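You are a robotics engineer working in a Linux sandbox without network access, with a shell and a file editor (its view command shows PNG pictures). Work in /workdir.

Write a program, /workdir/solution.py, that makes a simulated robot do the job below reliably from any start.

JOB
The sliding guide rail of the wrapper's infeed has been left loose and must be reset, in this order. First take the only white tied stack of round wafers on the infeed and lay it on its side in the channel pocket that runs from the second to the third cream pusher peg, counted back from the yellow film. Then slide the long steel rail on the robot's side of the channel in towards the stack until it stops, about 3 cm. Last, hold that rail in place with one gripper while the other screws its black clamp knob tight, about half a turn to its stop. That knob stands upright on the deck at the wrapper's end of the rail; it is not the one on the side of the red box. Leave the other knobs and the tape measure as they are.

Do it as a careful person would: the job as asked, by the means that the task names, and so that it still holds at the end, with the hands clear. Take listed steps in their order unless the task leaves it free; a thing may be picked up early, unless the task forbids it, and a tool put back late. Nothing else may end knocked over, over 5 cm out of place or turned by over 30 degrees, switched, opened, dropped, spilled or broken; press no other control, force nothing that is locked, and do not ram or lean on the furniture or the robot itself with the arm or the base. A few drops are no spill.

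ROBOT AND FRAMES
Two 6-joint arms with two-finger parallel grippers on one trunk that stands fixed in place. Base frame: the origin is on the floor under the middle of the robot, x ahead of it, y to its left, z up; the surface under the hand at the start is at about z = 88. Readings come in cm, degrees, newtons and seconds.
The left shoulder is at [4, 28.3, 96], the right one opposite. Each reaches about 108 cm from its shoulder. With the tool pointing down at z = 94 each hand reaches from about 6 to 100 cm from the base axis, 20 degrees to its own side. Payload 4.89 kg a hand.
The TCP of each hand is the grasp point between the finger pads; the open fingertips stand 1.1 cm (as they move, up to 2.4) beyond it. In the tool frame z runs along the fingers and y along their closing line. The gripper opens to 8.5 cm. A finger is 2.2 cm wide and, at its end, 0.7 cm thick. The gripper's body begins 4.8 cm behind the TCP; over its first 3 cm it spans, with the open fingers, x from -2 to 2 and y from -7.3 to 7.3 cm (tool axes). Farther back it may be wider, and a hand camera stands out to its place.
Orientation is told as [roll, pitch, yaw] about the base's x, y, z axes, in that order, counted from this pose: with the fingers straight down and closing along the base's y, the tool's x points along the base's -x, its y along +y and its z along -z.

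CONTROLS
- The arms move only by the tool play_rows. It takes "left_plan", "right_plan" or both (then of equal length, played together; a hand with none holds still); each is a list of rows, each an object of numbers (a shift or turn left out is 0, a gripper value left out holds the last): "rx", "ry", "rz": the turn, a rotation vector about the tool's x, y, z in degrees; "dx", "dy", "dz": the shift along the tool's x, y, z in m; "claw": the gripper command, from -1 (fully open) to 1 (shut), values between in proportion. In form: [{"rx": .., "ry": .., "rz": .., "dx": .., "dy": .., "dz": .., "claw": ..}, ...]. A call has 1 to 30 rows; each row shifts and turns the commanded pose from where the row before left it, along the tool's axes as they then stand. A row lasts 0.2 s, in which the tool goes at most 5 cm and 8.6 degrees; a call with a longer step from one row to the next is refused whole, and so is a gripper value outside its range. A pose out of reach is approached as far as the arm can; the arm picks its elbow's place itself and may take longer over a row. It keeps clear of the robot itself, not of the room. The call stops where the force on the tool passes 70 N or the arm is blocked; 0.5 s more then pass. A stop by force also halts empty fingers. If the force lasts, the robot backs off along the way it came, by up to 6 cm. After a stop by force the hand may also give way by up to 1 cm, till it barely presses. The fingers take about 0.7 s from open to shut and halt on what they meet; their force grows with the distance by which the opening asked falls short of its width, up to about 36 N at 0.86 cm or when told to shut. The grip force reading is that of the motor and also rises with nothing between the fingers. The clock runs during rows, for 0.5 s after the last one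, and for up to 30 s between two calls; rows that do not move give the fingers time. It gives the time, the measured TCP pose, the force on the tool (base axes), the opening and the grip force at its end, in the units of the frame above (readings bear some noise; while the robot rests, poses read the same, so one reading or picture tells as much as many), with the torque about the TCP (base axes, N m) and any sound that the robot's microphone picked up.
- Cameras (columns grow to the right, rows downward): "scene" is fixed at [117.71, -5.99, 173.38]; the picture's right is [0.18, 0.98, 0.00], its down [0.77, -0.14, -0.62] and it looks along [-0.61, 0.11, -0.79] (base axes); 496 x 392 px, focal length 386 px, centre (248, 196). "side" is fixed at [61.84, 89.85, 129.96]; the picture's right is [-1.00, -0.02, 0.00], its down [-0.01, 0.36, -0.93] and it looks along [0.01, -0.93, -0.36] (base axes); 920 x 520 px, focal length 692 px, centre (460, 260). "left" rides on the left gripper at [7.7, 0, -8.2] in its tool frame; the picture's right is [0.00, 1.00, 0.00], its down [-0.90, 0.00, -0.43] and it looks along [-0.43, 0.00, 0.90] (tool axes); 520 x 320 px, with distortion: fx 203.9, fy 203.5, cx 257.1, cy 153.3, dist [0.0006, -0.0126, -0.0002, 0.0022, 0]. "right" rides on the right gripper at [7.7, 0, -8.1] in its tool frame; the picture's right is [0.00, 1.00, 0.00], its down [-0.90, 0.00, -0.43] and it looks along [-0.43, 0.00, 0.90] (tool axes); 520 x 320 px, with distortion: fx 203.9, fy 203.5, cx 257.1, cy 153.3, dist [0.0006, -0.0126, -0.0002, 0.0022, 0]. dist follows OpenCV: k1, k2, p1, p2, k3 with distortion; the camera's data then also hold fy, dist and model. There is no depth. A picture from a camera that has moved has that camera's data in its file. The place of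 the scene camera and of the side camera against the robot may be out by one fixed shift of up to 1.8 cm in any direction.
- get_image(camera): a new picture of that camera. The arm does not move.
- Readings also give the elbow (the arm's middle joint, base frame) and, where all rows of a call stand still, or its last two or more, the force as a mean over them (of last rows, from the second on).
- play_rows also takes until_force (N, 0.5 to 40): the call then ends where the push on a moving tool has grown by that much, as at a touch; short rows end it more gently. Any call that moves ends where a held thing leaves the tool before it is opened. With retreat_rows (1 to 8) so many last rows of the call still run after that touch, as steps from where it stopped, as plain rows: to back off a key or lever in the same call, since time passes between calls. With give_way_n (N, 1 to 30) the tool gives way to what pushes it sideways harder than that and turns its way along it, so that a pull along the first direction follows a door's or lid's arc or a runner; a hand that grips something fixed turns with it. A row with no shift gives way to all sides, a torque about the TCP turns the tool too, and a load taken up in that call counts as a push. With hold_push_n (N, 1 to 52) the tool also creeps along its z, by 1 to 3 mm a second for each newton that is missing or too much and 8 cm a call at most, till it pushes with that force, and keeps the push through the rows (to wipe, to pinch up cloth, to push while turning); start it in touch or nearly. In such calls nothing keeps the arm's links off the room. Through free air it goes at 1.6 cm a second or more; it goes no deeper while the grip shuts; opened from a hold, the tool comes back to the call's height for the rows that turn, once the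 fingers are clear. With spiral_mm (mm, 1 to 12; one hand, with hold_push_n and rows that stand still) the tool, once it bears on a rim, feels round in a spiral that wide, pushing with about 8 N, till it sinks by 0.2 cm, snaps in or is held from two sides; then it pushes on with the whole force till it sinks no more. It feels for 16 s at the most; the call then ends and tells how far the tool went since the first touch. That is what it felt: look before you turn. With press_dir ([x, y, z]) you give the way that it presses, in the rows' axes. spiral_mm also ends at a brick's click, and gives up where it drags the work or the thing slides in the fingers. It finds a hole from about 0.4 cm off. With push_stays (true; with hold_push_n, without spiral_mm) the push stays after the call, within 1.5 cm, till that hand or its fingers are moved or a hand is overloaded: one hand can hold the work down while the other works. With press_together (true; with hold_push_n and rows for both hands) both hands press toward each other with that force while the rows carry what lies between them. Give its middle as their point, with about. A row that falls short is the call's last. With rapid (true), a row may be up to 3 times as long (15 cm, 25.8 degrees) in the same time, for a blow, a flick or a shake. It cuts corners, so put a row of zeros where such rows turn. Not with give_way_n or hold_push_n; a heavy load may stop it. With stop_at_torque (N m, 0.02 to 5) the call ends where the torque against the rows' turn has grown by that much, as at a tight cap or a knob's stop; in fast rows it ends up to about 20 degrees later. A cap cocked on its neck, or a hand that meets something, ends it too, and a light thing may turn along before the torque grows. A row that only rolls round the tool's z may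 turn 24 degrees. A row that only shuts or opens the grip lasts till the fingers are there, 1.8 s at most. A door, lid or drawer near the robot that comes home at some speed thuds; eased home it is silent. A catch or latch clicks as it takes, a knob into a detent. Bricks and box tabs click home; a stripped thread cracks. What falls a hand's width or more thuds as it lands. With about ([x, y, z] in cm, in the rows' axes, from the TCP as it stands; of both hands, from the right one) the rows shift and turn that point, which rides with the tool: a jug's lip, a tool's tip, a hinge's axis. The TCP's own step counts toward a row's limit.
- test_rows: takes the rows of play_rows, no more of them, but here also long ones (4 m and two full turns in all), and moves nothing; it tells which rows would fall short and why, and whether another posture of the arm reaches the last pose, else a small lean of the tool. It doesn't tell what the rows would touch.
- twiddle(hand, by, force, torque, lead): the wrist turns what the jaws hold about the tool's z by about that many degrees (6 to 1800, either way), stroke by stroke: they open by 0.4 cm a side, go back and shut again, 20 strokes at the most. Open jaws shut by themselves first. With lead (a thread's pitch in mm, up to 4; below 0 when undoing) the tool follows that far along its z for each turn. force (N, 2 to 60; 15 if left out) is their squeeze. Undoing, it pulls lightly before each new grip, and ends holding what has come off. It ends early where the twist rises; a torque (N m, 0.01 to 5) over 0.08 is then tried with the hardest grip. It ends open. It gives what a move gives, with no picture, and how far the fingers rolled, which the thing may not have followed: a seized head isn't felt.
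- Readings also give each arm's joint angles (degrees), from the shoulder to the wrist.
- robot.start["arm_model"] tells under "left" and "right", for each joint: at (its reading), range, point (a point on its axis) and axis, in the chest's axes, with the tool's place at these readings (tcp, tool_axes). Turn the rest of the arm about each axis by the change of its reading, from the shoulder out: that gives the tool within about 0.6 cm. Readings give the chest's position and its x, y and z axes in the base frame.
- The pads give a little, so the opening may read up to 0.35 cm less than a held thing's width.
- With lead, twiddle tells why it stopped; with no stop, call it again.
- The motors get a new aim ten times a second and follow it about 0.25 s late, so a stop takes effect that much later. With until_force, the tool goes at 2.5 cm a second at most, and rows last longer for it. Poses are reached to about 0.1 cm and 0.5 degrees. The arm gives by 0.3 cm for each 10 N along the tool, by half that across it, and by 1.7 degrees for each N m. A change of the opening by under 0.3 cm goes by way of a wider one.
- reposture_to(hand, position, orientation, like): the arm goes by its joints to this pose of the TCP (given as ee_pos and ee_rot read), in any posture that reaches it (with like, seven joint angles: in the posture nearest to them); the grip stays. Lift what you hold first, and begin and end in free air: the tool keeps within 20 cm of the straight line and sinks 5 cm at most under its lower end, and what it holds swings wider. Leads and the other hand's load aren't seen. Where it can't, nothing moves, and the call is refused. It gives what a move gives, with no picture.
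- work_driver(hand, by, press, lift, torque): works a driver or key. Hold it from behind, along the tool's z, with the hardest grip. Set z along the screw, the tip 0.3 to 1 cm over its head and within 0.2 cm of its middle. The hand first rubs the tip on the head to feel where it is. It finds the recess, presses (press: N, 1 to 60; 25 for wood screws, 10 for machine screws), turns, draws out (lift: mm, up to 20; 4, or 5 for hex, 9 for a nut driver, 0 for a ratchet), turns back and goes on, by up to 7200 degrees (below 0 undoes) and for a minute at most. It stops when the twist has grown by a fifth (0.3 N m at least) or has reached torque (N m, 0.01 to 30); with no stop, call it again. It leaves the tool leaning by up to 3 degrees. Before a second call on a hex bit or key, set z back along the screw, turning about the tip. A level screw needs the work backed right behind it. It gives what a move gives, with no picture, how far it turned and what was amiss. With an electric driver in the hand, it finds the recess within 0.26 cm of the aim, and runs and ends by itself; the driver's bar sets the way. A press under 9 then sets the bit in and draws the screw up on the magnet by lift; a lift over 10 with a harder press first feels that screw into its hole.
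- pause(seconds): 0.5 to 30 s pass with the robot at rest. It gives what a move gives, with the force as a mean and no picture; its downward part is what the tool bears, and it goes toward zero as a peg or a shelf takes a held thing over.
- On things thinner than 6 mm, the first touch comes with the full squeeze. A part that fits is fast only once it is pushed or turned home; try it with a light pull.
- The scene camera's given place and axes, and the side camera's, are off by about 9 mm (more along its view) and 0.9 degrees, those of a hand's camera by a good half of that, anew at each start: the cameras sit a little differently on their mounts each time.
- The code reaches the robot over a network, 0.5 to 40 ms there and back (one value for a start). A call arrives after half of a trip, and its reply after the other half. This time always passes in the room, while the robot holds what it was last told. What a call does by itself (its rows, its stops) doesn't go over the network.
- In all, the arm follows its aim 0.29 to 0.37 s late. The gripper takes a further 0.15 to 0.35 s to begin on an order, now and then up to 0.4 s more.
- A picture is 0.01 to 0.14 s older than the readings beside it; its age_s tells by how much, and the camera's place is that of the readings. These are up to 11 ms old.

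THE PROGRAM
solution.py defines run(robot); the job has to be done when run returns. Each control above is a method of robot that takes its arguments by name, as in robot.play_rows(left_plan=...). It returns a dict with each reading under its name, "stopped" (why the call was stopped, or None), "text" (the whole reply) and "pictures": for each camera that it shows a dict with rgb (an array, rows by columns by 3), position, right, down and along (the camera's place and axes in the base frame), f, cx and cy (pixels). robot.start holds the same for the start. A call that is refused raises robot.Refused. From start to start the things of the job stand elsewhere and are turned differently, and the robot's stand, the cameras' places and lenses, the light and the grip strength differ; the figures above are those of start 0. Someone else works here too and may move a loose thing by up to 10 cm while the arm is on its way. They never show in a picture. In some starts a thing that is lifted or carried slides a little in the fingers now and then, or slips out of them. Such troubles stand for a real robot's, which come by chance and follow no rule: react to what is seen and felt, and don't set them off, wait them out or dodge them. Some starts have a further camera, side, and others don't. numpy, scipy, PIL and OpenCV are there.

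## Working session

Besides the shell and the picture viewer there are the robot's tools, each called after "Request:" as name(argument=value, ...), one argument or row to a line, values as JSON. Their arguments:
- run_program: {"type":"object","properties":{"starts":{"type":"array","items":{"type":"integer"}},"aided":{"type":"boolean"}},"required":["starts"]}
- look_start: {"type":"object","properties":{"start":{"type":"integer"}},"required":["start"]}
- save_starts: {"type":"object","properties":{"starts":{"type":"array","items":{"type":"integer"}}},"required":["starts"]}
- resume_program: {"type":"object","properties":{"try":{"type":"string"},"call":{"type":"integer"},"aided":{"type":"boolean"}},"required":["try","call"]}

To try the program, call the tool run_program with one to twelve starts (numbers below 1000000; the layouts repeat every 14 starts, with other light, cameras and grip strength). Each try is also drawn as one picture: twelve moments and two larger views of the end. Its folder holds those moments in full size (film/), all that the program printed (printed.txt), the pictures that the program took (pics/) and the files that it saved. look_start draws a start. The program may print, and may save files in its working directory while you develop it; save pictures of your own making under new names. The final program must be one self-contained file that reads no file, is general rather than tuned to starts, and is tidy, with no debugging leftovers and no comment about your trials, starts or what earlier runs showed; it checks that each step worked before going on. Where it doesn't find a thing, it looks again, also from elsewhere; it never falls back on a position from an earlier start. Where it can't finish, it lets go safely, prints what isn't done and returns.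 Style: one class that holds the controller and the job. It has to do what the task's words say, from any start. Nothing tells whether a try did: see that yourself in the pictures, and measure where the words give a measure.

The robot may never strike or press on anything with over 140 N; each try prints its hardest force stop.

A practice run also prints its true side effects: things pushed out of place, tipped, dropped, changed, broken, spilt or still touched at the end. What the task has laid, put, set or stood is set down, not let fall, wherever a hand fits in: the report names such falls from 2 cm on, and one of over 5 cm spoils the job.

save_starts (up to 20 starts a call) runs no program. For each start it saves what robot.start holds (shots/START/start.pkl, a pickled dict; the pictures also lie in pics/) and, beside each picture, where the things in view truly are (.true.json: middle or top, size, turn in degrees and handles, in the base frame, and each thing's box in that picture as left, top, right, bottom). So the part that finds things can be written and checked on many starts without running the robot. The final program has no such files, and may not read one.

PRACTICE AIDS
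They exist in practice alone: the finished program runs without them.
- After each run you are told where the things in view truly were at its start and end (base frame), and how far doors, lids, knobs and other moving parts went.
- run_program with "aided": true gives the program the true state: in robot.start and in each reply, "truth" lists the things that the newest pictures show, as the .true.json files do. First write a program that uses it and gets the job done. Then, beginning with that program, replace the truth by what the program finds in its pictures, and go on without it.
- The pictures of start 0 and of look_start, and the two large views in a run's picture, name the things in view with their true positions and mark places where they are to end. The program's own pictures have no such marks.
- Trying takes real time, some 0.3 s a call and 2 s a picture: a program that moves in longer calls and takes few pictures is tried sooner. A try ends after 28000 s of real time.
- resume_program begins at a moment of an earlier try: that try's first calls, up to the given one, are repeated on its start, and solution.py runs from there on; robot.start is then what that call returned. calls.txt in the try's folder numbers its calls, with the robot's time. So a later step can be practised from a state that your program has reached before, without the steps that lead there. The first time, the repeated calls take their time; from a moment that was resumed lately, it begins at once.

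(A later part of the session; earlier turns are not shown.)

View /workdir/runs/036_start173/film.png

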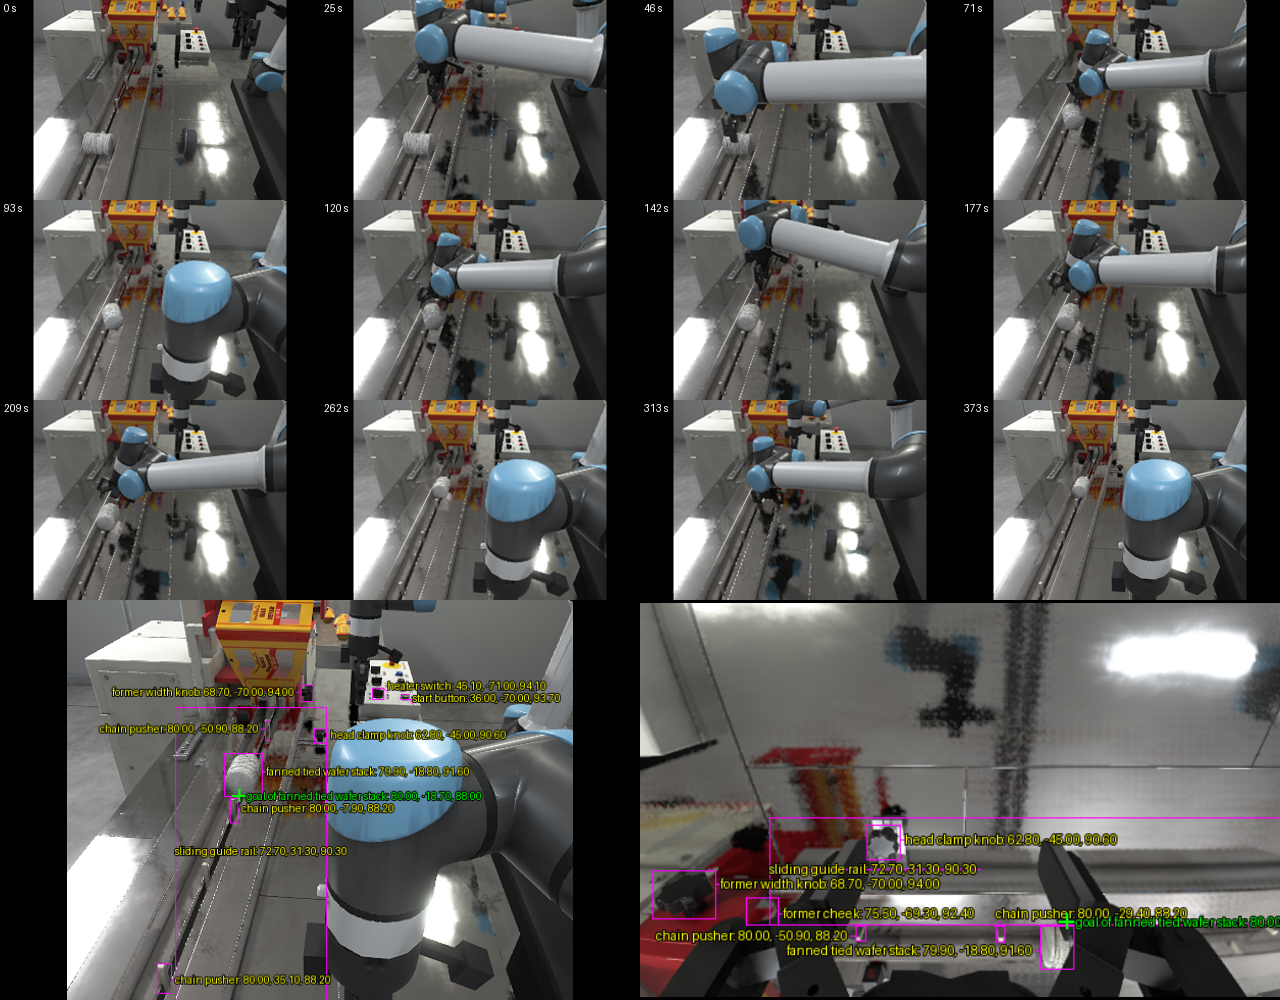

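```bash
cd /workdir; cat dev/hooks.py
```

```text
# ---- development hooks (never in the final file)
import inspect, pickle, time
np.set_printoptions(precision=2, suppress=True, linewidth=200)


class Spy:
    def __init__(self, robot, job):
        self._r, self.start, self.Refused, self.job = robot, robot.start, robot.Refused, job
        self.shots, self.log = [], open('log.txt', 'w')
        self.truth = {t['name']: t for t in robot.start.get('truth', [])}

    def __getattr__(self, name):
        def call(**kw):
            r = getattr(self._r, name)(**kw)
            tag = '/'.join(f.function for f in reversed(inspect.stack(0)[1:7]) if f.function not in ('run', '<listcomp>', 'call', 'traced', '<genexpr>', '<module>'))
            if name == 'get_image':
                for t in r.get('truth', []):
                    self.truth[t['name']] = t
                self.shots.append(dict(tag=tag, cam=kw['camera'], pic=r['pictures'][kw['camera']], truth=r.get('truth', [])))
            elif name == 'test_rows':
                print(tag, r['text'][:200], file=self.log)
            else:
                hs = [h for h in HANDS if h + '_plan' in kw]
                print('%6.1f' % r['clock'], tag, {k: v for k, v in kw.items() if 'plan' not in k}, *['%s %s %s F%s T%s w%.2f g%.1f' % (h[0], r[h + '_ee_pos'], r[h + '_ee_rot'], r[h + '_contact_force'], r[h + '_wrist_torque'], r[h + '_grip_width'], r[h + '_gripper_force']) for h in (hs or HANDS)], r['stopped'] or '', 'OUT OF REACH' if 'out of reach' in r['text'] else '', file=self.log)
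                if r['stopped']:
                    print('       TEXT', r['text'][:400].replace('\n', ' | '), file=self.log)
            self.log.flush()
            return r
        return call


def run(robot):
    spy = Spy(robot, None)
    job = RailReset(spy)

    def trace(name):
        f = getattr(job, name)
        def traced(*a, **k):
            t0 = time.process_time()
            r = f(*a, **k)
            x = r
            if name == 'plan_grasp' and r:
                x = (r[0] - a[1][:3]) @ r[1], Rotation.from_matrix(r[1] @ np.diag([-1, 1, -1])).as_euler('xyz', degrees=True), r[2]
            if name == 'fit_stack':
                if inspect.stack(0)[1].function == 'pick_stack' and len(a[0]) == 1:
                    print('   => closer', r[0] - a[1], round(float(r[1]), 2), file=spy.log)
                return r
            if name in ('knob_in',):
                x = job.to_base([*r[0][:2], r[0][2] if name == 'fit_stack' else 0]), r[0][2:], round(float(r[1]), 2)
            if name in ('stack_in', 'find_stack'):
                t = spy.truth.get('fanned tied wafer stack')
                x = r[0], round(float(r[1]), 2) if name == 'stack_in' else '', 'TRUE', t and (job.to_deck(t['centre']), t['yaw'], t['tilt'])
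            if name == 'pick_stack':
                t = spy.truth.get('fanned tied wafer stack')
                x = r, 'TRUE', t and (job.to_deck(t['centre']), t['yaw'], t['tilt'])
            if name == 'align_with_slot':
                x = r, job.origin, np.degrees(job.axes[1, 0])
            if name == 'path_to_level':
                x = ''
            print('   =>', name, x, '(%.1fs)' % (time.process_time() - t0), file=spy.log)
            return r
        setattr(job, name, traced)
    for name in ('align_with_slot', 'film_mouth', 'find_pegs', 'find_rail_edge', 'stack_in', 'knob_from_above', 'knob_in', 'plan_grasp', 'pick_stack', 'nudge', 'fit_stack', 'path_to_level', 'in_pocket', 'stroke'):
        trace(name)
    try:
        job.run()
    finally:
        pickle.dump(dict(start=dict(robot.start), shots=spy.shots, mounts=job.mounts), open('data2.pkl', 'wb'))
        spy.log.close()
```

```bash
cd /workdir && cat main.py dev/hooks.py > solution.py
```

```text
(no output)
```

Request:
run_program(
  starts=[162,173,180,182],
  aided=true,
)

```text
start 162: the program ran to its end; ended at 307 s after 226 calls; force stops 0; side effects: none; picture: runs/037_start162/film.png
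truly, at the start (base frame, cm): fanned tied wafer stack middle [79.1, 33.7, 91.7], turned -71.0 degrees; head feed pocket top [80.0, -8.7, 88.0], turned -90.0 degrees; sliding guide rail middle [69.7, 41.3, 90.3], slid to 3.0 (shut 0.0, open 3.0); head clamp knob middle [62.8, -35.0, 90.6], turned to 170.0 degrees (shut 0.0, open 180.0); tape measure middle [41.5, 35.0, 91.3], turned -90.0 degrees; chain pusher middle [80.0, -19.4, 88.2], slid to -0.0 (shut -10.4, open 0.4); chain pusher middle [80.0, 2.1, 88.2], slid to -0.0 (shut -10.4, open 0.4)
truly, at the end (base frame, cm): fanned tied wafer stack middle [80.1, -8.7, 91.6], turned 90.0 degrees; head feed pocket top [80.0, -8.7, 88.0], turned -90.0 degrees; sliding guide rail middle [72.7, 41.3, 90.3], slid to 0.0 (shut 0.0, open 3.0); head clamp knob middle [62.8, -35.0, 90.6], turned to -0.0 degrees (shut 0.0, open 180.0); tape measure middle [41.5, 35.0, 91.3], turned -90.0 degrees; chain pusher middle [80.0, 66.6, 88.2], slid to -0.0 (shut -10.4, open 0.4); chain pusher middle [80.0, -19.4, 88.2], slid to -0.0 (shut -10.4, open 0.4); chain pusher middle [80.0, 45.1, 88.2], slid to -0.0 (shut -10.4, open 0.4); chain pusher middle [80.0, -40.9, 88.2], slid to -0.0 (shut -10.4, open 0.4); heater switch middle [45.1, -61.0, 94.1], turned to 60.0 degrees (shut 0.0, open 60.0); start button middle [36.0, -60.0, 93.7], slid to -0.0 (shut 0.0, open 0.5); former width knob middle [68.7, -60.0, 94.0], turned to 0.0 degrees (shut 0.0, open 270.0); former cheek middle [75.5, -59.3, 92.4], slid to 0.0 (shut 0.0, open 1.2); chain pusher middle [80.0, 2.1, 88.2], slid to -0.0 (shut -10.4, open 0.4)
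truly, parts that move: sliding guide rail slides from 0 (shut) to 30 (open) mm: 30 at the start, -0 to 30 on the way, 0 at the end; head clamp knob turns from 0 (shut) to 180 (open) degrees: 170 at the start, 0 to 170 on the way, -0 at the end; chain pusher slides from -104 (shut) to 4 (open) mm: -0 at the start, -0 to -0 on the way, -0 at the end; former cheek slides from 0 (shut) to 12 (open) mm: 0 at the start, 0 to 0 on the way, 0 at the end; former width knob turns from 0 (shut) to 270 (open) degrees: 0 at the start, 0 to 0 on the way, 0 at the end; unwind roller turns from 0 (shut) to 360 (open) degrees: -0.1 at the start, -0.1 to -0.1 on the way, -0.1 at the end; heater switch turns from 0 (shut) to 60 (open) degrees: 60 at the start, 60 to 60 on the way, 60 at the end; start button slides from 0 (shut) to 5 (open) mm: -0 at the start, -0 to -0 on the way, -0 at the end
Done.

start 173: the program ran to its end; ended at 259 s after 190 calls; force stops 0; side effects: none; picture: runs/037_start173/film.png
truly, at the start (base frame, cm): fanned tied wafer stack middle [79.5, 19.4, 91.7], turned 0.0 degrees; head feed pocket top [80.0, -18.7, 88.0], turned -90.0 degrees; sliding guide rail middle [69.7, 31.3, 90.3], slid to 3.0 (shut 0.0, open 3.0); head clamp knob middle [62.8, -45.0, 90.6], turned to 170.0 degrees (shut 0.0, open 180.0); tape measure middle [47.0, 14.3, 91.3], turned -90.0 degrees
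truly, at the end (base frame, cm): fanned tied wafer stack middle [80.0, -18.6, 91.6], turned 90.0 degrees; head feed pocket top [80.0, -18.7, 88.0], turned -90.0 degrees; sliding guide rail middle [72.7, 31.3, 90.3], slid to -0.0 (shut 0.0, open 3.0); head clamp knob middle [62.8, -45.0, 90.6], turned to 0.0 degrees (shut 0.0, open 180.0); chain pusher middle [80.0, -29.4, 88.2], slid to -0.0 (shut -10.4, open 0.4); chain pusher middle [80.0, 56.6, 88.2], slid to -0.0 (shut -10.4, open 0.4); chain pusher middle [80.0, 35.1, 88.2], slid to -0.0 (shut -10.4, open 0.4); chain pusher middle [80.0, -50.9, 88.2], slid to -0.0 (shut -10.4, open 0.4); heater switch middle [45.1, -71.0, 94.1], turned to 60.0 degrees (shut 0.0, open 60.0); tape measure middle [47.0, 14.3, 91.3], turned -90.0 degrees; start button middle [36.0, -70.0, 93.7], slid to -0.0 (shut 0.0, open 0.5); former width knob middle [68.7, -70.0, 94.0], turned to 0.0 degrees (shut 0.0, open 270.0); former cheek middle [75.5, -69.3, 92.4], slid to 0.0 (shut 0.0, open 1.2); chain pusher middle [80.0, -8.0, 88.2], slid to -0.0 (shut -10.4, open 0.4)
truly, parts that move: sliding guide rail slides from 0 (shut) to 30 (open) mm: 30 at the start, -0 to 30 on the way, -0 at the end; head clamp knob turns from 0 (shut) to 180 (open) degrees: 170 at the start, -0 to 170 on the way, 0 at the end; chain pusher slides from -104 (shut) to 4 (open) mm: -0 at the start, -0 to -0 on the way, -0 at the end; former cheek slides from 0 (shut) to 12 (open) mm: 0 at the start, 0 to 0 on the way, 0 at the end; former width knob turns from 0 (shut) to 270 (open) degrees: 0 at the start, 0 to 0 on the way, 0 at the end; unwind roller turns from 0 (shut) to 360 (open) degrees: -0.1 at the start, -0.1 to -0.1 on the way, -0.1 at the end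; heater switch turns from 0 (shut) to 60 (open) degrees: 60 at the start, 60 to 60 on the way, 60 at the end; start button slides from 0 (shut) to 5 (open) mm: -0 at the start, -0 to -0 on the way, -0 at the end
Done.

start 180: the program ran to its end; ended at 254 s after 188 calls; force stops 0; side effects: none; picture: runs/037_start180/film.png
truly, at the start (base frame, cm): fanned tied wafer stack middle [73.2, 19.4, 91.7], turned 99.0 degrees; head feed pocket top [75.0, -18.7, 88.0], turned -90.0 degrees; sliding guide rail middle [64.7, 31.3, 90.3], slid to 3.0 (shut 0.0, open 3.0); head clamp knob middle [57.8, -45.0, 90.6], turned to 170.0 degrees (shut 0.0, open 180.0); tape measure middle [35.6, 24.4, 91.3], turned -94.0 degrees; chain pusher middle [75.0, -29.5, 88.2], slid to -0.0 (shut -10.4, open 0.4)
truly, at the end (base frame, cm): fanned tied wafer stack middle [75.0, -18.6, 91.6], turned 91.0 degrees; head feed pocket top [75.0, -18.7, 88.0], turned -90.0 degrees; sliding guide rail middle [67.7, 31.3, 90.3], slid to -0.0 (shut 0.0, open 3.0); head clamp knob middle [57.8, -45.0, 90.6], turned to -0.0 degrees (shut 0.0, open 180.0); tape measure middle [35.6, 24.4, 91.3], turned -94.0 degrees; chain pusher middle [75.0, -29.5, 88.2], slid to -0.0 (shut -10.4, open 0.4); chain pusher middle [75.0, 35.0, 88.2], slid to -0.0 (shut -10.4, open 0.4); chain pusher middle [75.0, -51.0, 88.2], slid to -0.0 (shut -10.4, open 0.4); heater switch middle [40.0, -71.0, 94.1], turned to 60.0 degrees (shut 0.0, open 60.0); start button middle [31.0, -70.0, 93.7], slid to -0.0 (shut 0.0, open 0.5); former width knob middle [63.7, -70.0, 94.0], turned to 0.0 degrees (shut 0.0, open 270.0); former cheek middle [70.4, -69.3, 92.4], slid to 0.0 (shut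 0.0, open 1.2)
truly, parts that move: sliding guide rail slides from 0 (shut) to 30 (open) mm: 30 at the start, -0 to 30 on the way, -0 at the end; head clamp knob turns from 0 (shut) to 180 (open) degrees: 170 at the start, -0 to 170 on the way, -0 at the end; chain pusher slides from -104 (shut) to 4 (open) mm: -0 at the start, -0 to -0 on the way, -0 at the end; chain carrier slides from -1223 (shut) to 890 (open) mm: 0 at the start, 0 to 0 on the way, 0 at the end; chain carrier slides from -1320 (shut) to 793 (open) mm: 0 at the start, 0 to 0 on the way, 0 at the end; chain carrier slides from -890 (shut) to 1223 (open) mm: 0 at the start, 0 to 0 on the way, 0 at the end; chain carrier slides from -1008 (shut) to 1104 (open) mm: 0 at the start, 0 to 0 on the way, 0 at the end; chain carrier slides from -1438 (shut) to 675 (open) mm: 0 at the start, 0 to 0 on the way, 0 at the end
Done.

start 182: the program ran to its end; ended at 213 s after 151 calls; force stops 0; side effects: none; picture: runs/037_start182/film.png
truly, at the start (base frame, cm): fanned tied wafer stack middle [80.0, 39.6, 91.6], turned -90.0 degrees; head feed pocket top [80.0, -8.7, 88.0], turned -90.0 degrees; sliding guide rail middle [69.7, 41.2, 90.3], slid to 3.0 (shut 0.0, open 3.0); head clamp knob middle [62.8, -35.0, 90.6], turned to 170.0 degrees (shut 0.0, open 180.0); tape measure middle [47.0, 17.6, 91.3], turned -90.0 degrees; chain pusher middle [80.0, -19.5, 88.2], slid to -0.0 (shut -10.4, open 0.4)
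truly, at the end (base frame, cm): fanned tied wafer stack middle [80.1, -8.9, 91.6], turned -90.0 degrees; head feed pocket top [80.0, -8.7, 88.0], turned -90.0 degrees; sliding guide rail middle [72.7, 41.2, 90.3], slid to 0.0 (shut 0.0, open 3.0); head clamp knob middle [62.8, -35.0, 90.6], turned to -0.0 degrees (shut 0.0, open 180.0); chain pusher middle [80.0, -19.5, 88.2], slid to -0.0 (shut -10.4, open 0.4); chain pusher middle [80.0, 66.5, 88.2], slid to -0.0 (shut -10.4, open 0.4); chain pusher middle [80.0, 45.0, 88.2], slid to -0.0 (shut -10.4, open 0.4); chain pusher middle [80.0, -41.0, 88.2], slid to -0.0 (shut -10.4, open 0.4); heater switch middle [45.0, -61.0, 94.1], turned to 60.0 degrees (shut 0.0, open 60.0); start button middle [36.0, -60.0, 93.7], slid to -0.0 (shut 0.0, open 0.5); former width knob middle [68.6, -60.0, 94.0], turned to 0.0 degrees (shut 0.0, open 270.0); former cheek middle [75.4, -59.3, 92.4], slid to 0.0 (shut 0.0, open 1.2); tape measure middle [47.0, 17.6, 91.3], turned -90.0 degrees
truly, parts that move: sliding guide rail slides from 0 (shut) to 30 (open) mm: 30 at the start, -0 to 30 on the way, 0 at the end; head clamp knob turns from 0 (shut) to 180 (open) degrees: 170 at the start, -0 to 170 on the way, -0 at the end; chain pusher slides from -104 (shut) to 4 (open) mm: -0 at the start, -0 to -0 on the way, -0 at the end; chain carrier slides from -1438 (shut) to 675 (open) mm: 0 at the start, 0 to 0 on the way, 0 at the end; chain carrier slides from -1104 (shut) to 1008 (open) mm: 0 at the start, 0 to 0 on the way, 0 at the end; chain carrier slides from -1320 (shut) to 793 (open) mm: 0 at the start, 0 to 0 on the way, 0 at the end; chain carrier slides from -1223 (shut) to 890 (open) mm: 0 at the start, 0 to 0 on the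 way, 0 at the end; former cheek slides from 0 (shut) to 12 (open) mm: 0 at the start, 0 to 0 on the way, 0 at the end
Done.
```

```bash
cd /workdir && cp main.py solution.py && cmp solution.py dev/main_035.py && echo restored; for s in 162 173 180; do echo "== $s"; grep -E "carry_stack|set_down|pick_stack/grip|=> pick_stack|=> plan_grasp|=> find_stack|TEXT" runs/037_start$s/log.txt | sed -E 's/lay_stack\///' | cut -c1-260 | head -24; done
```

```text
restored
== 162
   => plan_grasp (array([ 0. ,  0.1, -0.8]), array([ 15.  ,   0.  , -69.75]), 8.5) (1.7s)
   => plan_grasp (array([ 0. ,  0.1, -0.8]), array([ 15.  ,   0.  , -69.75]), 8.5) (1.7s)
  50.6 pick_stack/grip {} l [76.83, 32.72, 100.84] [15.1, 0.2, -69.5] F[0.1, -1.4, -0.7] T[0.0, 0.02, 0.0] w8.52 g0.1  
  59.0 pick_stack/grip {} l [78.94, 33.69, 92.6] [15.4, -0.2, -69.5] F[0.0, 0.3, 2.6] T[-0.02, -0.02, 0.01] w7.39 g21.2  
   => pick_stack (array([ -0.8 ,  33.68,   3.7 , -69.75,   0.  ]), 'TRUE', (array([-0.69, 33.7 ,  3.7 ]), -71.0, 0)) (4.0s)
carry_stack/path_to_pocket/reachable every row is in reach
  60.7 carry_stack/move {} l [78.78, 33.51, 97.13] [15.3, -0.2, -69.5] F[0.3, -0.3, -0.5] T[0.0, 0.03, -0.01] w7.39 g20.7  
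  62.1 carry_stack/move {} l [76.73, 33.53, 97.08] [21.3, 0.1, -89.8] F[-0.3, 0.4, -1.2] T[-0.01, 0.03, 0.0] w7.39 g20.0  
  64.8 carry_stack/move {} l [76.64, 16.0, 97.13] [21.4, 0.1, -89.7] F[-1.3, 0.5, 0.1] T[0.0, -0.01, 0.0] w0.01 g17.3 stopped in row 11 (left hand): the held thing left the tool; the commanded pose is now the measured one 
       TEXT clock: 64.8 | left_ee_pos: [76.64, 16.0, 97.13] | left_ee_rot: [21.4, 0.1, -89.7] | left_contact_force: [-1.3, 0.5, 0.1] | left_wrist_torque: [0.0, -0.01, 0.0] | left_grip_width: 0.01 | left_gripper_force: 17.3 | left_joint angles: [11.3, 29.6, 0.0
  65.8 carry_stack/move/settle {'seconds': 0.5} l [76.67, 16.23, 97.14] [21.4, 0.1, -89.6] F[-0.4, 0.2, -0.2] T[-0.02, 0.0, 0.01] w0.01 g16.8 r [52.21, -27.03, 106.96] [0.0, -0.2, 0.4] F[0.2, 0.0, -0.2] T[-0.02, -0.01, 0.01] w8.52 g0.0  
  67.3 set_down/shift/move {} l [76.6, 16.14, 101.15] [21.4, 0.1, -89.6] F[0.2, 0.4, 0.2] T[0.01, -0.03, 0.03] w0.01 g17.0  
  69.0 set_down/release/grip {} l [76.6, 16.14, 101.16] [21.4, 0.1, -89.6] F[0.3, -0.1, 0.2] T[0.0, -0.01, -0.02] w8.52 g0.1  
  71.0 set_down/release/draw_back/shift/move {} l [73.6, 16.18, 108.54] [21.4, 0.1, -89.6] F[-0.3, 0.7, -0.3] T[-0.01, 0.02, -0.03] w8.52 g0.1  
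  71.9 set_down/release/draw_back/grip {} l [73.61, 16.17, 108.53] [21.4, 0.1, -89.6] F[0.0, -0.7, 0.4] T[-0.02, -0.01, 0.0] w8.52 g0.1  
  72.9 set_down/release/draw_back/settle {'seconds': 0.5} l [73.61, 16.17, 108.53] [21.4, 0.1, -89.6] F[0.3, -0.6, -0.9] T[0.03, 0.03, -0.04] w8.52 g0.1 r [52.2, -27.05, 106.96] [0.0, -0.2, 0.4] F[-0.1, -0.9, -0.3] T[-0.01, 0.0, -0.01] w8.52 g0.1  
   => plan_grasp (array([-0.74,  0.  , -2.33]), array([  0., -20.,   0.]), 8.5) (1.5s)
   => plan_grasp (array([-0.74,  0.  , -2.33]), array([  0., -20.,   0.]), 8.5) (1.5s)
  97.8 pick_stack/grip {} l [75.0, 33.28, 102.46] [0.2, -20.1, 0.1] F[0.5, -0.1, 0.9] T[-0.01, 0.03, 0.01] w8.52 g0.0  
 106.3 pick_stack/grip {} l [78.12, 33.54, 94.11] [-0.3, -19.8, 0.3] F[-0.3, -0.3, -0.3] T[0.01, 0.01, 0.03] w7.41 g20.7  
   => pick_stack (array([ -1.68,  33.51,   3.71,   0.  , -90.  ]), 'TRUE', (array([-1.7 , 33.31,  4.5 ]), 93.0, 91)) (3.4s)
 107.7 carry_stack/move {} l [78.1, 33.48, 97.05] [-0.3, -19.7, 0.3] F[0.4, -0.6, -0.8] T[0.01, -0.02, -0.03] w7.41 g20.8  
 108.6 carry_stack/move {} l [78.62, 34.1, 97.05] [-0.3, -19.7, 0.3] F[0.4, -1.1, -0.9] T[0.0, -0.03, 0.0] w7.41 g20.5  
 112.4 carry_stack/move {} l [78.38, 36.4, 95.53] [-7.6, 50.4, 90.4] F[0.4, 0.2, -1.3] T[0.0, -0.03, -0.03] w7.37 g20.3  
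== 173
   => plan_grasp (array([ 0. , -0. , -0.3]), array([-18.  ,   0.  ,   0.25]), 8.5) (1.5s)
   => plan_grasp (array([-0. , -0. , -0.3]), array([-18.  ,   0.  ,   0.25]), 8.5) (1.5s)
  48.0 pick_stack/grip {} l [79.34, 22.19, 100.35] [-18.0, -0.2, 0.4] F[0.0, -0.3, -0.5] T[0.02, 0.04, 0.0] w8.51 g0.0  
  56.6 pick_stack/grip {} l [79.63, 19.57, 92.11] [-18.0, -0.1, 0.4] F[0.1, -1.0, 2.7] T[-0.05, 0.01, -0.02] w7.34 g34.6  
   => pick_stack (array([-0.25, 19.4 ,  3.7 ,  0.25,  0.  ]), 'TRUE', (array([-0.31, 19.4 ,  3.7 ]), 0.0, 0)) (3.5s)
carry_stack/path_to_pocket/reachable every row is in reach
  58.2 carry_stack/move {} l [79.63, 19.39, 96.73] [-17.9, -0.1, 0.4] F[0.0, 0.5, -0.5] T[0.03, -0.01, -0.03] w7.34 g34.8  
  61.3 carry_stack/move {} l [76.91, 19.36, 96.65] [-21.1, -0.1, 90.4] F[0.5, -1.0, -0.2] T[0.02, 0.0, 0.01] w7.34 g34.3  
  66.0 carry_stack/move {} l [77.09, -18.7, 96.76] [-21.0, 0.0, 90.5] F[-0.5, 0.1, -0.4] T[0.0, -0.02, 0.02] w7.10 g32.2  
  67.3 carry_stack/move {} l [79.51, -18.58, 96.82] [-21.0, 0.0, 90.5] F[-1.1, 0.0, -1.0] T[-0.04, -0.01, -0.01] w7.10 g31.9  
  69.4 set_down/feel/move {'until_force': 5.0} l [79.41, -18.68, 94.12] [-20.9, -0.1, 90.5] F[-4.3, 0.2, 0.0] T[0.01, 0.04, 0.06] w7.10 g32.4 stopped in row 8 (left hand): the force on the tool changed by as much as was asked; the commanded pose now lies on th
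       TEXT clock: 69.4 | left_ee_pos: [79.41, -18.68, 94.12] | left_ee_rot: [-20.9, -0.1, 90.5] | left_contact_force: [-4.3, 0.2, 0.0] | left_wrist_torque: [0.01, 0.04, 0.06] | left_grip_width: 7.1 | left_gripper_force: 32.4 | left_joint angles: [34.5, 66.9, 
  70.4 set_down/feel/move/settle {'seconds': 0.5} l [79.41, -18.68, 94.13] [-20.8, 0.0, 90.5] F[-3.7, 0.0, 0.3] T[-0.02, 0.05, 0.06] w7.10 g32.1 r [51.92, -36.05, 106.89] [0.1, 0.0, 0.0] F[-0.6, -0.2, 0.2] T[-0.02, 0.03, 0.01] w8.52 g0.1  
  72.1 set_down/release/grip {} l [79.5, -18.67, 94.12] [-21.3, -0.1, 90.5] F[-0.7, -0.6, 0.9] T[-0.03, -0.04, 0.01] w7.88 g0.0  
  74.0 set_down/release/draw_back/shift/move {} l [76.65, -18.82, 101.46] [-21.3, -0.1, 90.5] F[-0.1, -0.1, -0.4] T[-0.02, 0.0, -0.01] w7.88 g0.1  
  75.0 set_down/release/draw_back/grip {} l [76.65, -18.82, 101.46] [-21.3, -0.1, 90.5] F[-0.6, -0.2, -0.1] T[0.0, -0.02, 0.01] w8.47 g0.0  
  76.1 set_down/release/draw_back/settle {'seconds': 0.5} l [76.65, -18.82, 101.46] [-21.3, -0.1, 90.5] F[0.2, -0.4, 0.1] T[0.02, -0.02, -0.02] w8.47 g0.1 r [51.93, -36.05, 106.88] [0.1, 0.0, 0.0] F[0.2, -0.1, 0.0] T[0.03, 0.0, -0.01] w8.52 g0.0  
   => plan_grasp (array([ 1. , -0. , -0.9]), array([ 21.  ,   0.  , -81.25]), 8.5) (1.5s)
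   => plan_grasp (array([ 1. ,  0. , -0.9]), array([ 21.,   0., -81.]), 8.5) (1.5s)
 108.2 pick_stack/grip {} r [76.33, -13.74, 100.22] [21.0, -0.2, -81.1] F[0.1, 0.1, 0.6] T[-0.03, 0.05, -0.02] w8.52 g0.0  
 116.8 pick_stack/grip {} r [79.2, -12.93, 92.55] [21.0, 0.1, -81.0] F[0.0, 1.1, 0.3] T[0.0, -0.02, 0.02] w7.40 g34.8  
   => pick_stack (array([ -0.12, -14.  ,   3.7 , -81.  ,   0.  ]), 'TRUE', (array([ -0.17, -14.1 ,   3.7 ]), 99.0, 3)) (3.4s)
carry_stack/path_to_pocket/reachable every row is in reach
 118.5 carry_stack/move {} r [79.24, -12.96, 97.29] [21.0, 0.1, -81.0] F[0.2, -0.2, -0.4] T[-0.01, 0.02, -0.04] w7.40 g34.6  
== 180
   => plan_grasp (array([-0. , -0. , -0.8]), array([-12.  ,   0.  , -83.25]), 7.9) (1.6s)
   => plan_grasp (array([ 1. ,  0. , -0.5]), array([-15.  ,   0.  , -82.25]), 7.9) (1.7s)
  53.3 pick_stack/grip {} l [74.99, 19.7, 100.98] [-12.0, -0.2, -83.1] F[0.0, -0.5, 0.5] T[-0.01, 0.01, -0.02] w7.94 g0.0  
  61.9 pick_stack/grip {} l [73.25, 20.24, 92.14] [-14.9, -0.2, -81.9] F[-0.3, 0.1, 0.6] T[0.03, 0.01, -0.02] w7.37 g30.8  
   => pick_stack (array([ -1.77,  19.29,   3.7 , -82.25,   0.  ]), 'TRUE', (array([-1.79, 19.41,  3.7 ]), 99.0, 0)) (4.0s)
carry_stack/path_to_pocket/reachable every row is in reach
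  64.0 carry_stack/move {} l [73.43, 20.16, 97.45] [-14.4, 0.0, -82.0] F[1.8, -0.7, 11.2] T[-0.17, 0.4, 0.0] w1.62 g7.9 stopped in row 5 (left hand): the held thing left the tool; the commanded pose is now the measured one 
       TEXT clock: 64.0 | left_ee_pos: [73.43, 20.16, 97.45] | left_ee_rot: [-14.4, 0.0, -82.0] | left_contact_force: [1.8, -0.7, 11.2] | left_wrist_torque: [-0.17, 0.4, 0.0] | left_grip_width: 1.62 | left_gripper_force: 7.9 | left_joint angles: [5.8, 38.9, 0.
  65.0 carry_stack/move/settle {'seconds': 0.5} l [73.35, 20.14, 97.63] [-14.6, -0.2, -82.0] F[1.5, -1.1, 13.6] T[0.11, 0.08, 0.01] w0.00 g22.2 r [47.24, -38.21, 106.94] [-0.1, -0.2, 0.4] F[0.7, 0.2, 0.7] T[0.0, -0.04, 0.0] w8.52 g0.1  
  66.1 set_down/shift/move {} l [73.27, 20.2, 98.29] [-14.9, -0.3, -82.0] F[0.1, 0.6, -0.3] T[-0.02, 0.0, 0.03] w0.00 g26.1 stopped in row 4 (left hand): the held thing left the tool; the commanded pose is now the measured one 
       TEXT clock: 66.1 | left_ee_pos: [73.27, 20.2, 98.29] | left_ee_rot: [-14.9, -0.3, -82.0] | left_contact_force: [0.1, 0.6, -0.3] | left_wrist_torque: [-0.02, 0.0, 0.03] | left_grip_width: 0.0 | left_gripper_force: 26.1 | left_joint angles: [5.7, 38.6, 0.
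  67.1 set_down/shift/move/settle {'seconds': 0.5} l [73.28, 20.19, 98.33] [-14.8, -0.3, -82.0] F[0.3, 0.2, 0.5] T[-0.01, 0.03, -0.01] w0.00 g25.5 r [47.26, -38.2, 106.93] [-0.1, -0.1, 0.4] F[-1.0, 0.3, -0.2] T[0.0, 0.0, 0.04] w8.52 g0.2  
  68.9 set_down/release/grip {} l [73.28, 20.19, 98.33] [-14.8, -0.3, -82.0] F[-0.5, -0.3, -0.7] T[-0.01, 0.02, 0.01] w8.54 g0.0  
  70.7 set_down/release/draw_back/shift/move {} l [75.26, 20.42, 105.98] [-14.8, -0.3, -82.0] F[0.2, -0.8, -0.9] T[-0.01, -0.01, -0.01] w8.54 g0.0  
  71.6 set_down/release/draw_back/grip {} l [75.26, 20.42, 105.98] [-14.8, -0.3, -82.0] F[-0.3, 0.2, -0.5] T[0.02, 0.01, -0.01] w8.54 g0.1  
  72.6 set_down/release/draw_back/settle {'seconds': 0.5} l [75.26, 20.42, 105.98] [-14.8, -0.3, -82.0] F[0.2, -0.2, -0.2] T[-0.03, 0.03, 0.01] w8.54 g0.1 r [47.26, -38.2, 106.93] [-0.1, -0.1, 0.4] F[0.1, 0.1, 0.2] T[0.01, 0.01, -0.01] w8.52 g0.0  
   => plan_grasp (array([-0. ,  0. , -1.1]), array([-21. ,   0. , -89.5]), 8.5) (1.5s)
   => plan_grasp (array([-0. ,  0. , -1.1]), array([-21. ,   0. , -89.5]), 8.5) (1.5s)
  98.0 pick_stack/grip {} l [75.5, 19.65, 100.6] [-20.7, -0.4, -89.1] F[0.2, 0.3, 0.0] T[0.02, 0.01, 0.01] w8.54 g0.0  
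 106.4 pick_stack/grip {} l [72.33, 19.47, 92.79] [-20.9, 0.3, -89.1] F[-0.1, 0.1, 2.3] T[-0.03, 0.03, 0.04] w7.43 g31.8  
   => pick_stack (array([ -3.1 ,  19.54,   3.7 , -89.5 ,   0.  ]), 'TRUE', (array([-3.19, 19.51,  3.7 ]), 92.0, 15)) (3.4s)
carry_stack/path_to_pocket/reachable every row is in reach
 108.0 carry_stack/move {} l [72.37, 19.5, 97.38] [-20.9, 0.3, -89.1] F[-0.2, -0.6, -1.8] T[-0.02, 0.01, 0.03] w7.43 g31.9  
 109.8 carry_stack/move {} l [71.81, 19.49, 97.45] [21.1, 0.2, -89.5] F[-0.3, -0.6, -1.0] T[0.02, 0.02, -0.02] w7.43 g31.2  
```

```bash
cd /workdir && cmp solution.py runs/036_start183/solution.py && echo "identical to the tested file"; grep -n -E "open\(|pickle|truth|import " solution.py
```

```text
identical to the tested file
7:from types import SimpleNamespace
9:import cv2
10:import numpy as np
11:from scipy.ndimage import map_coordinates
12:from scipy.optimize import least_squares
13:from scipy.spatial.transform import Rotation
```

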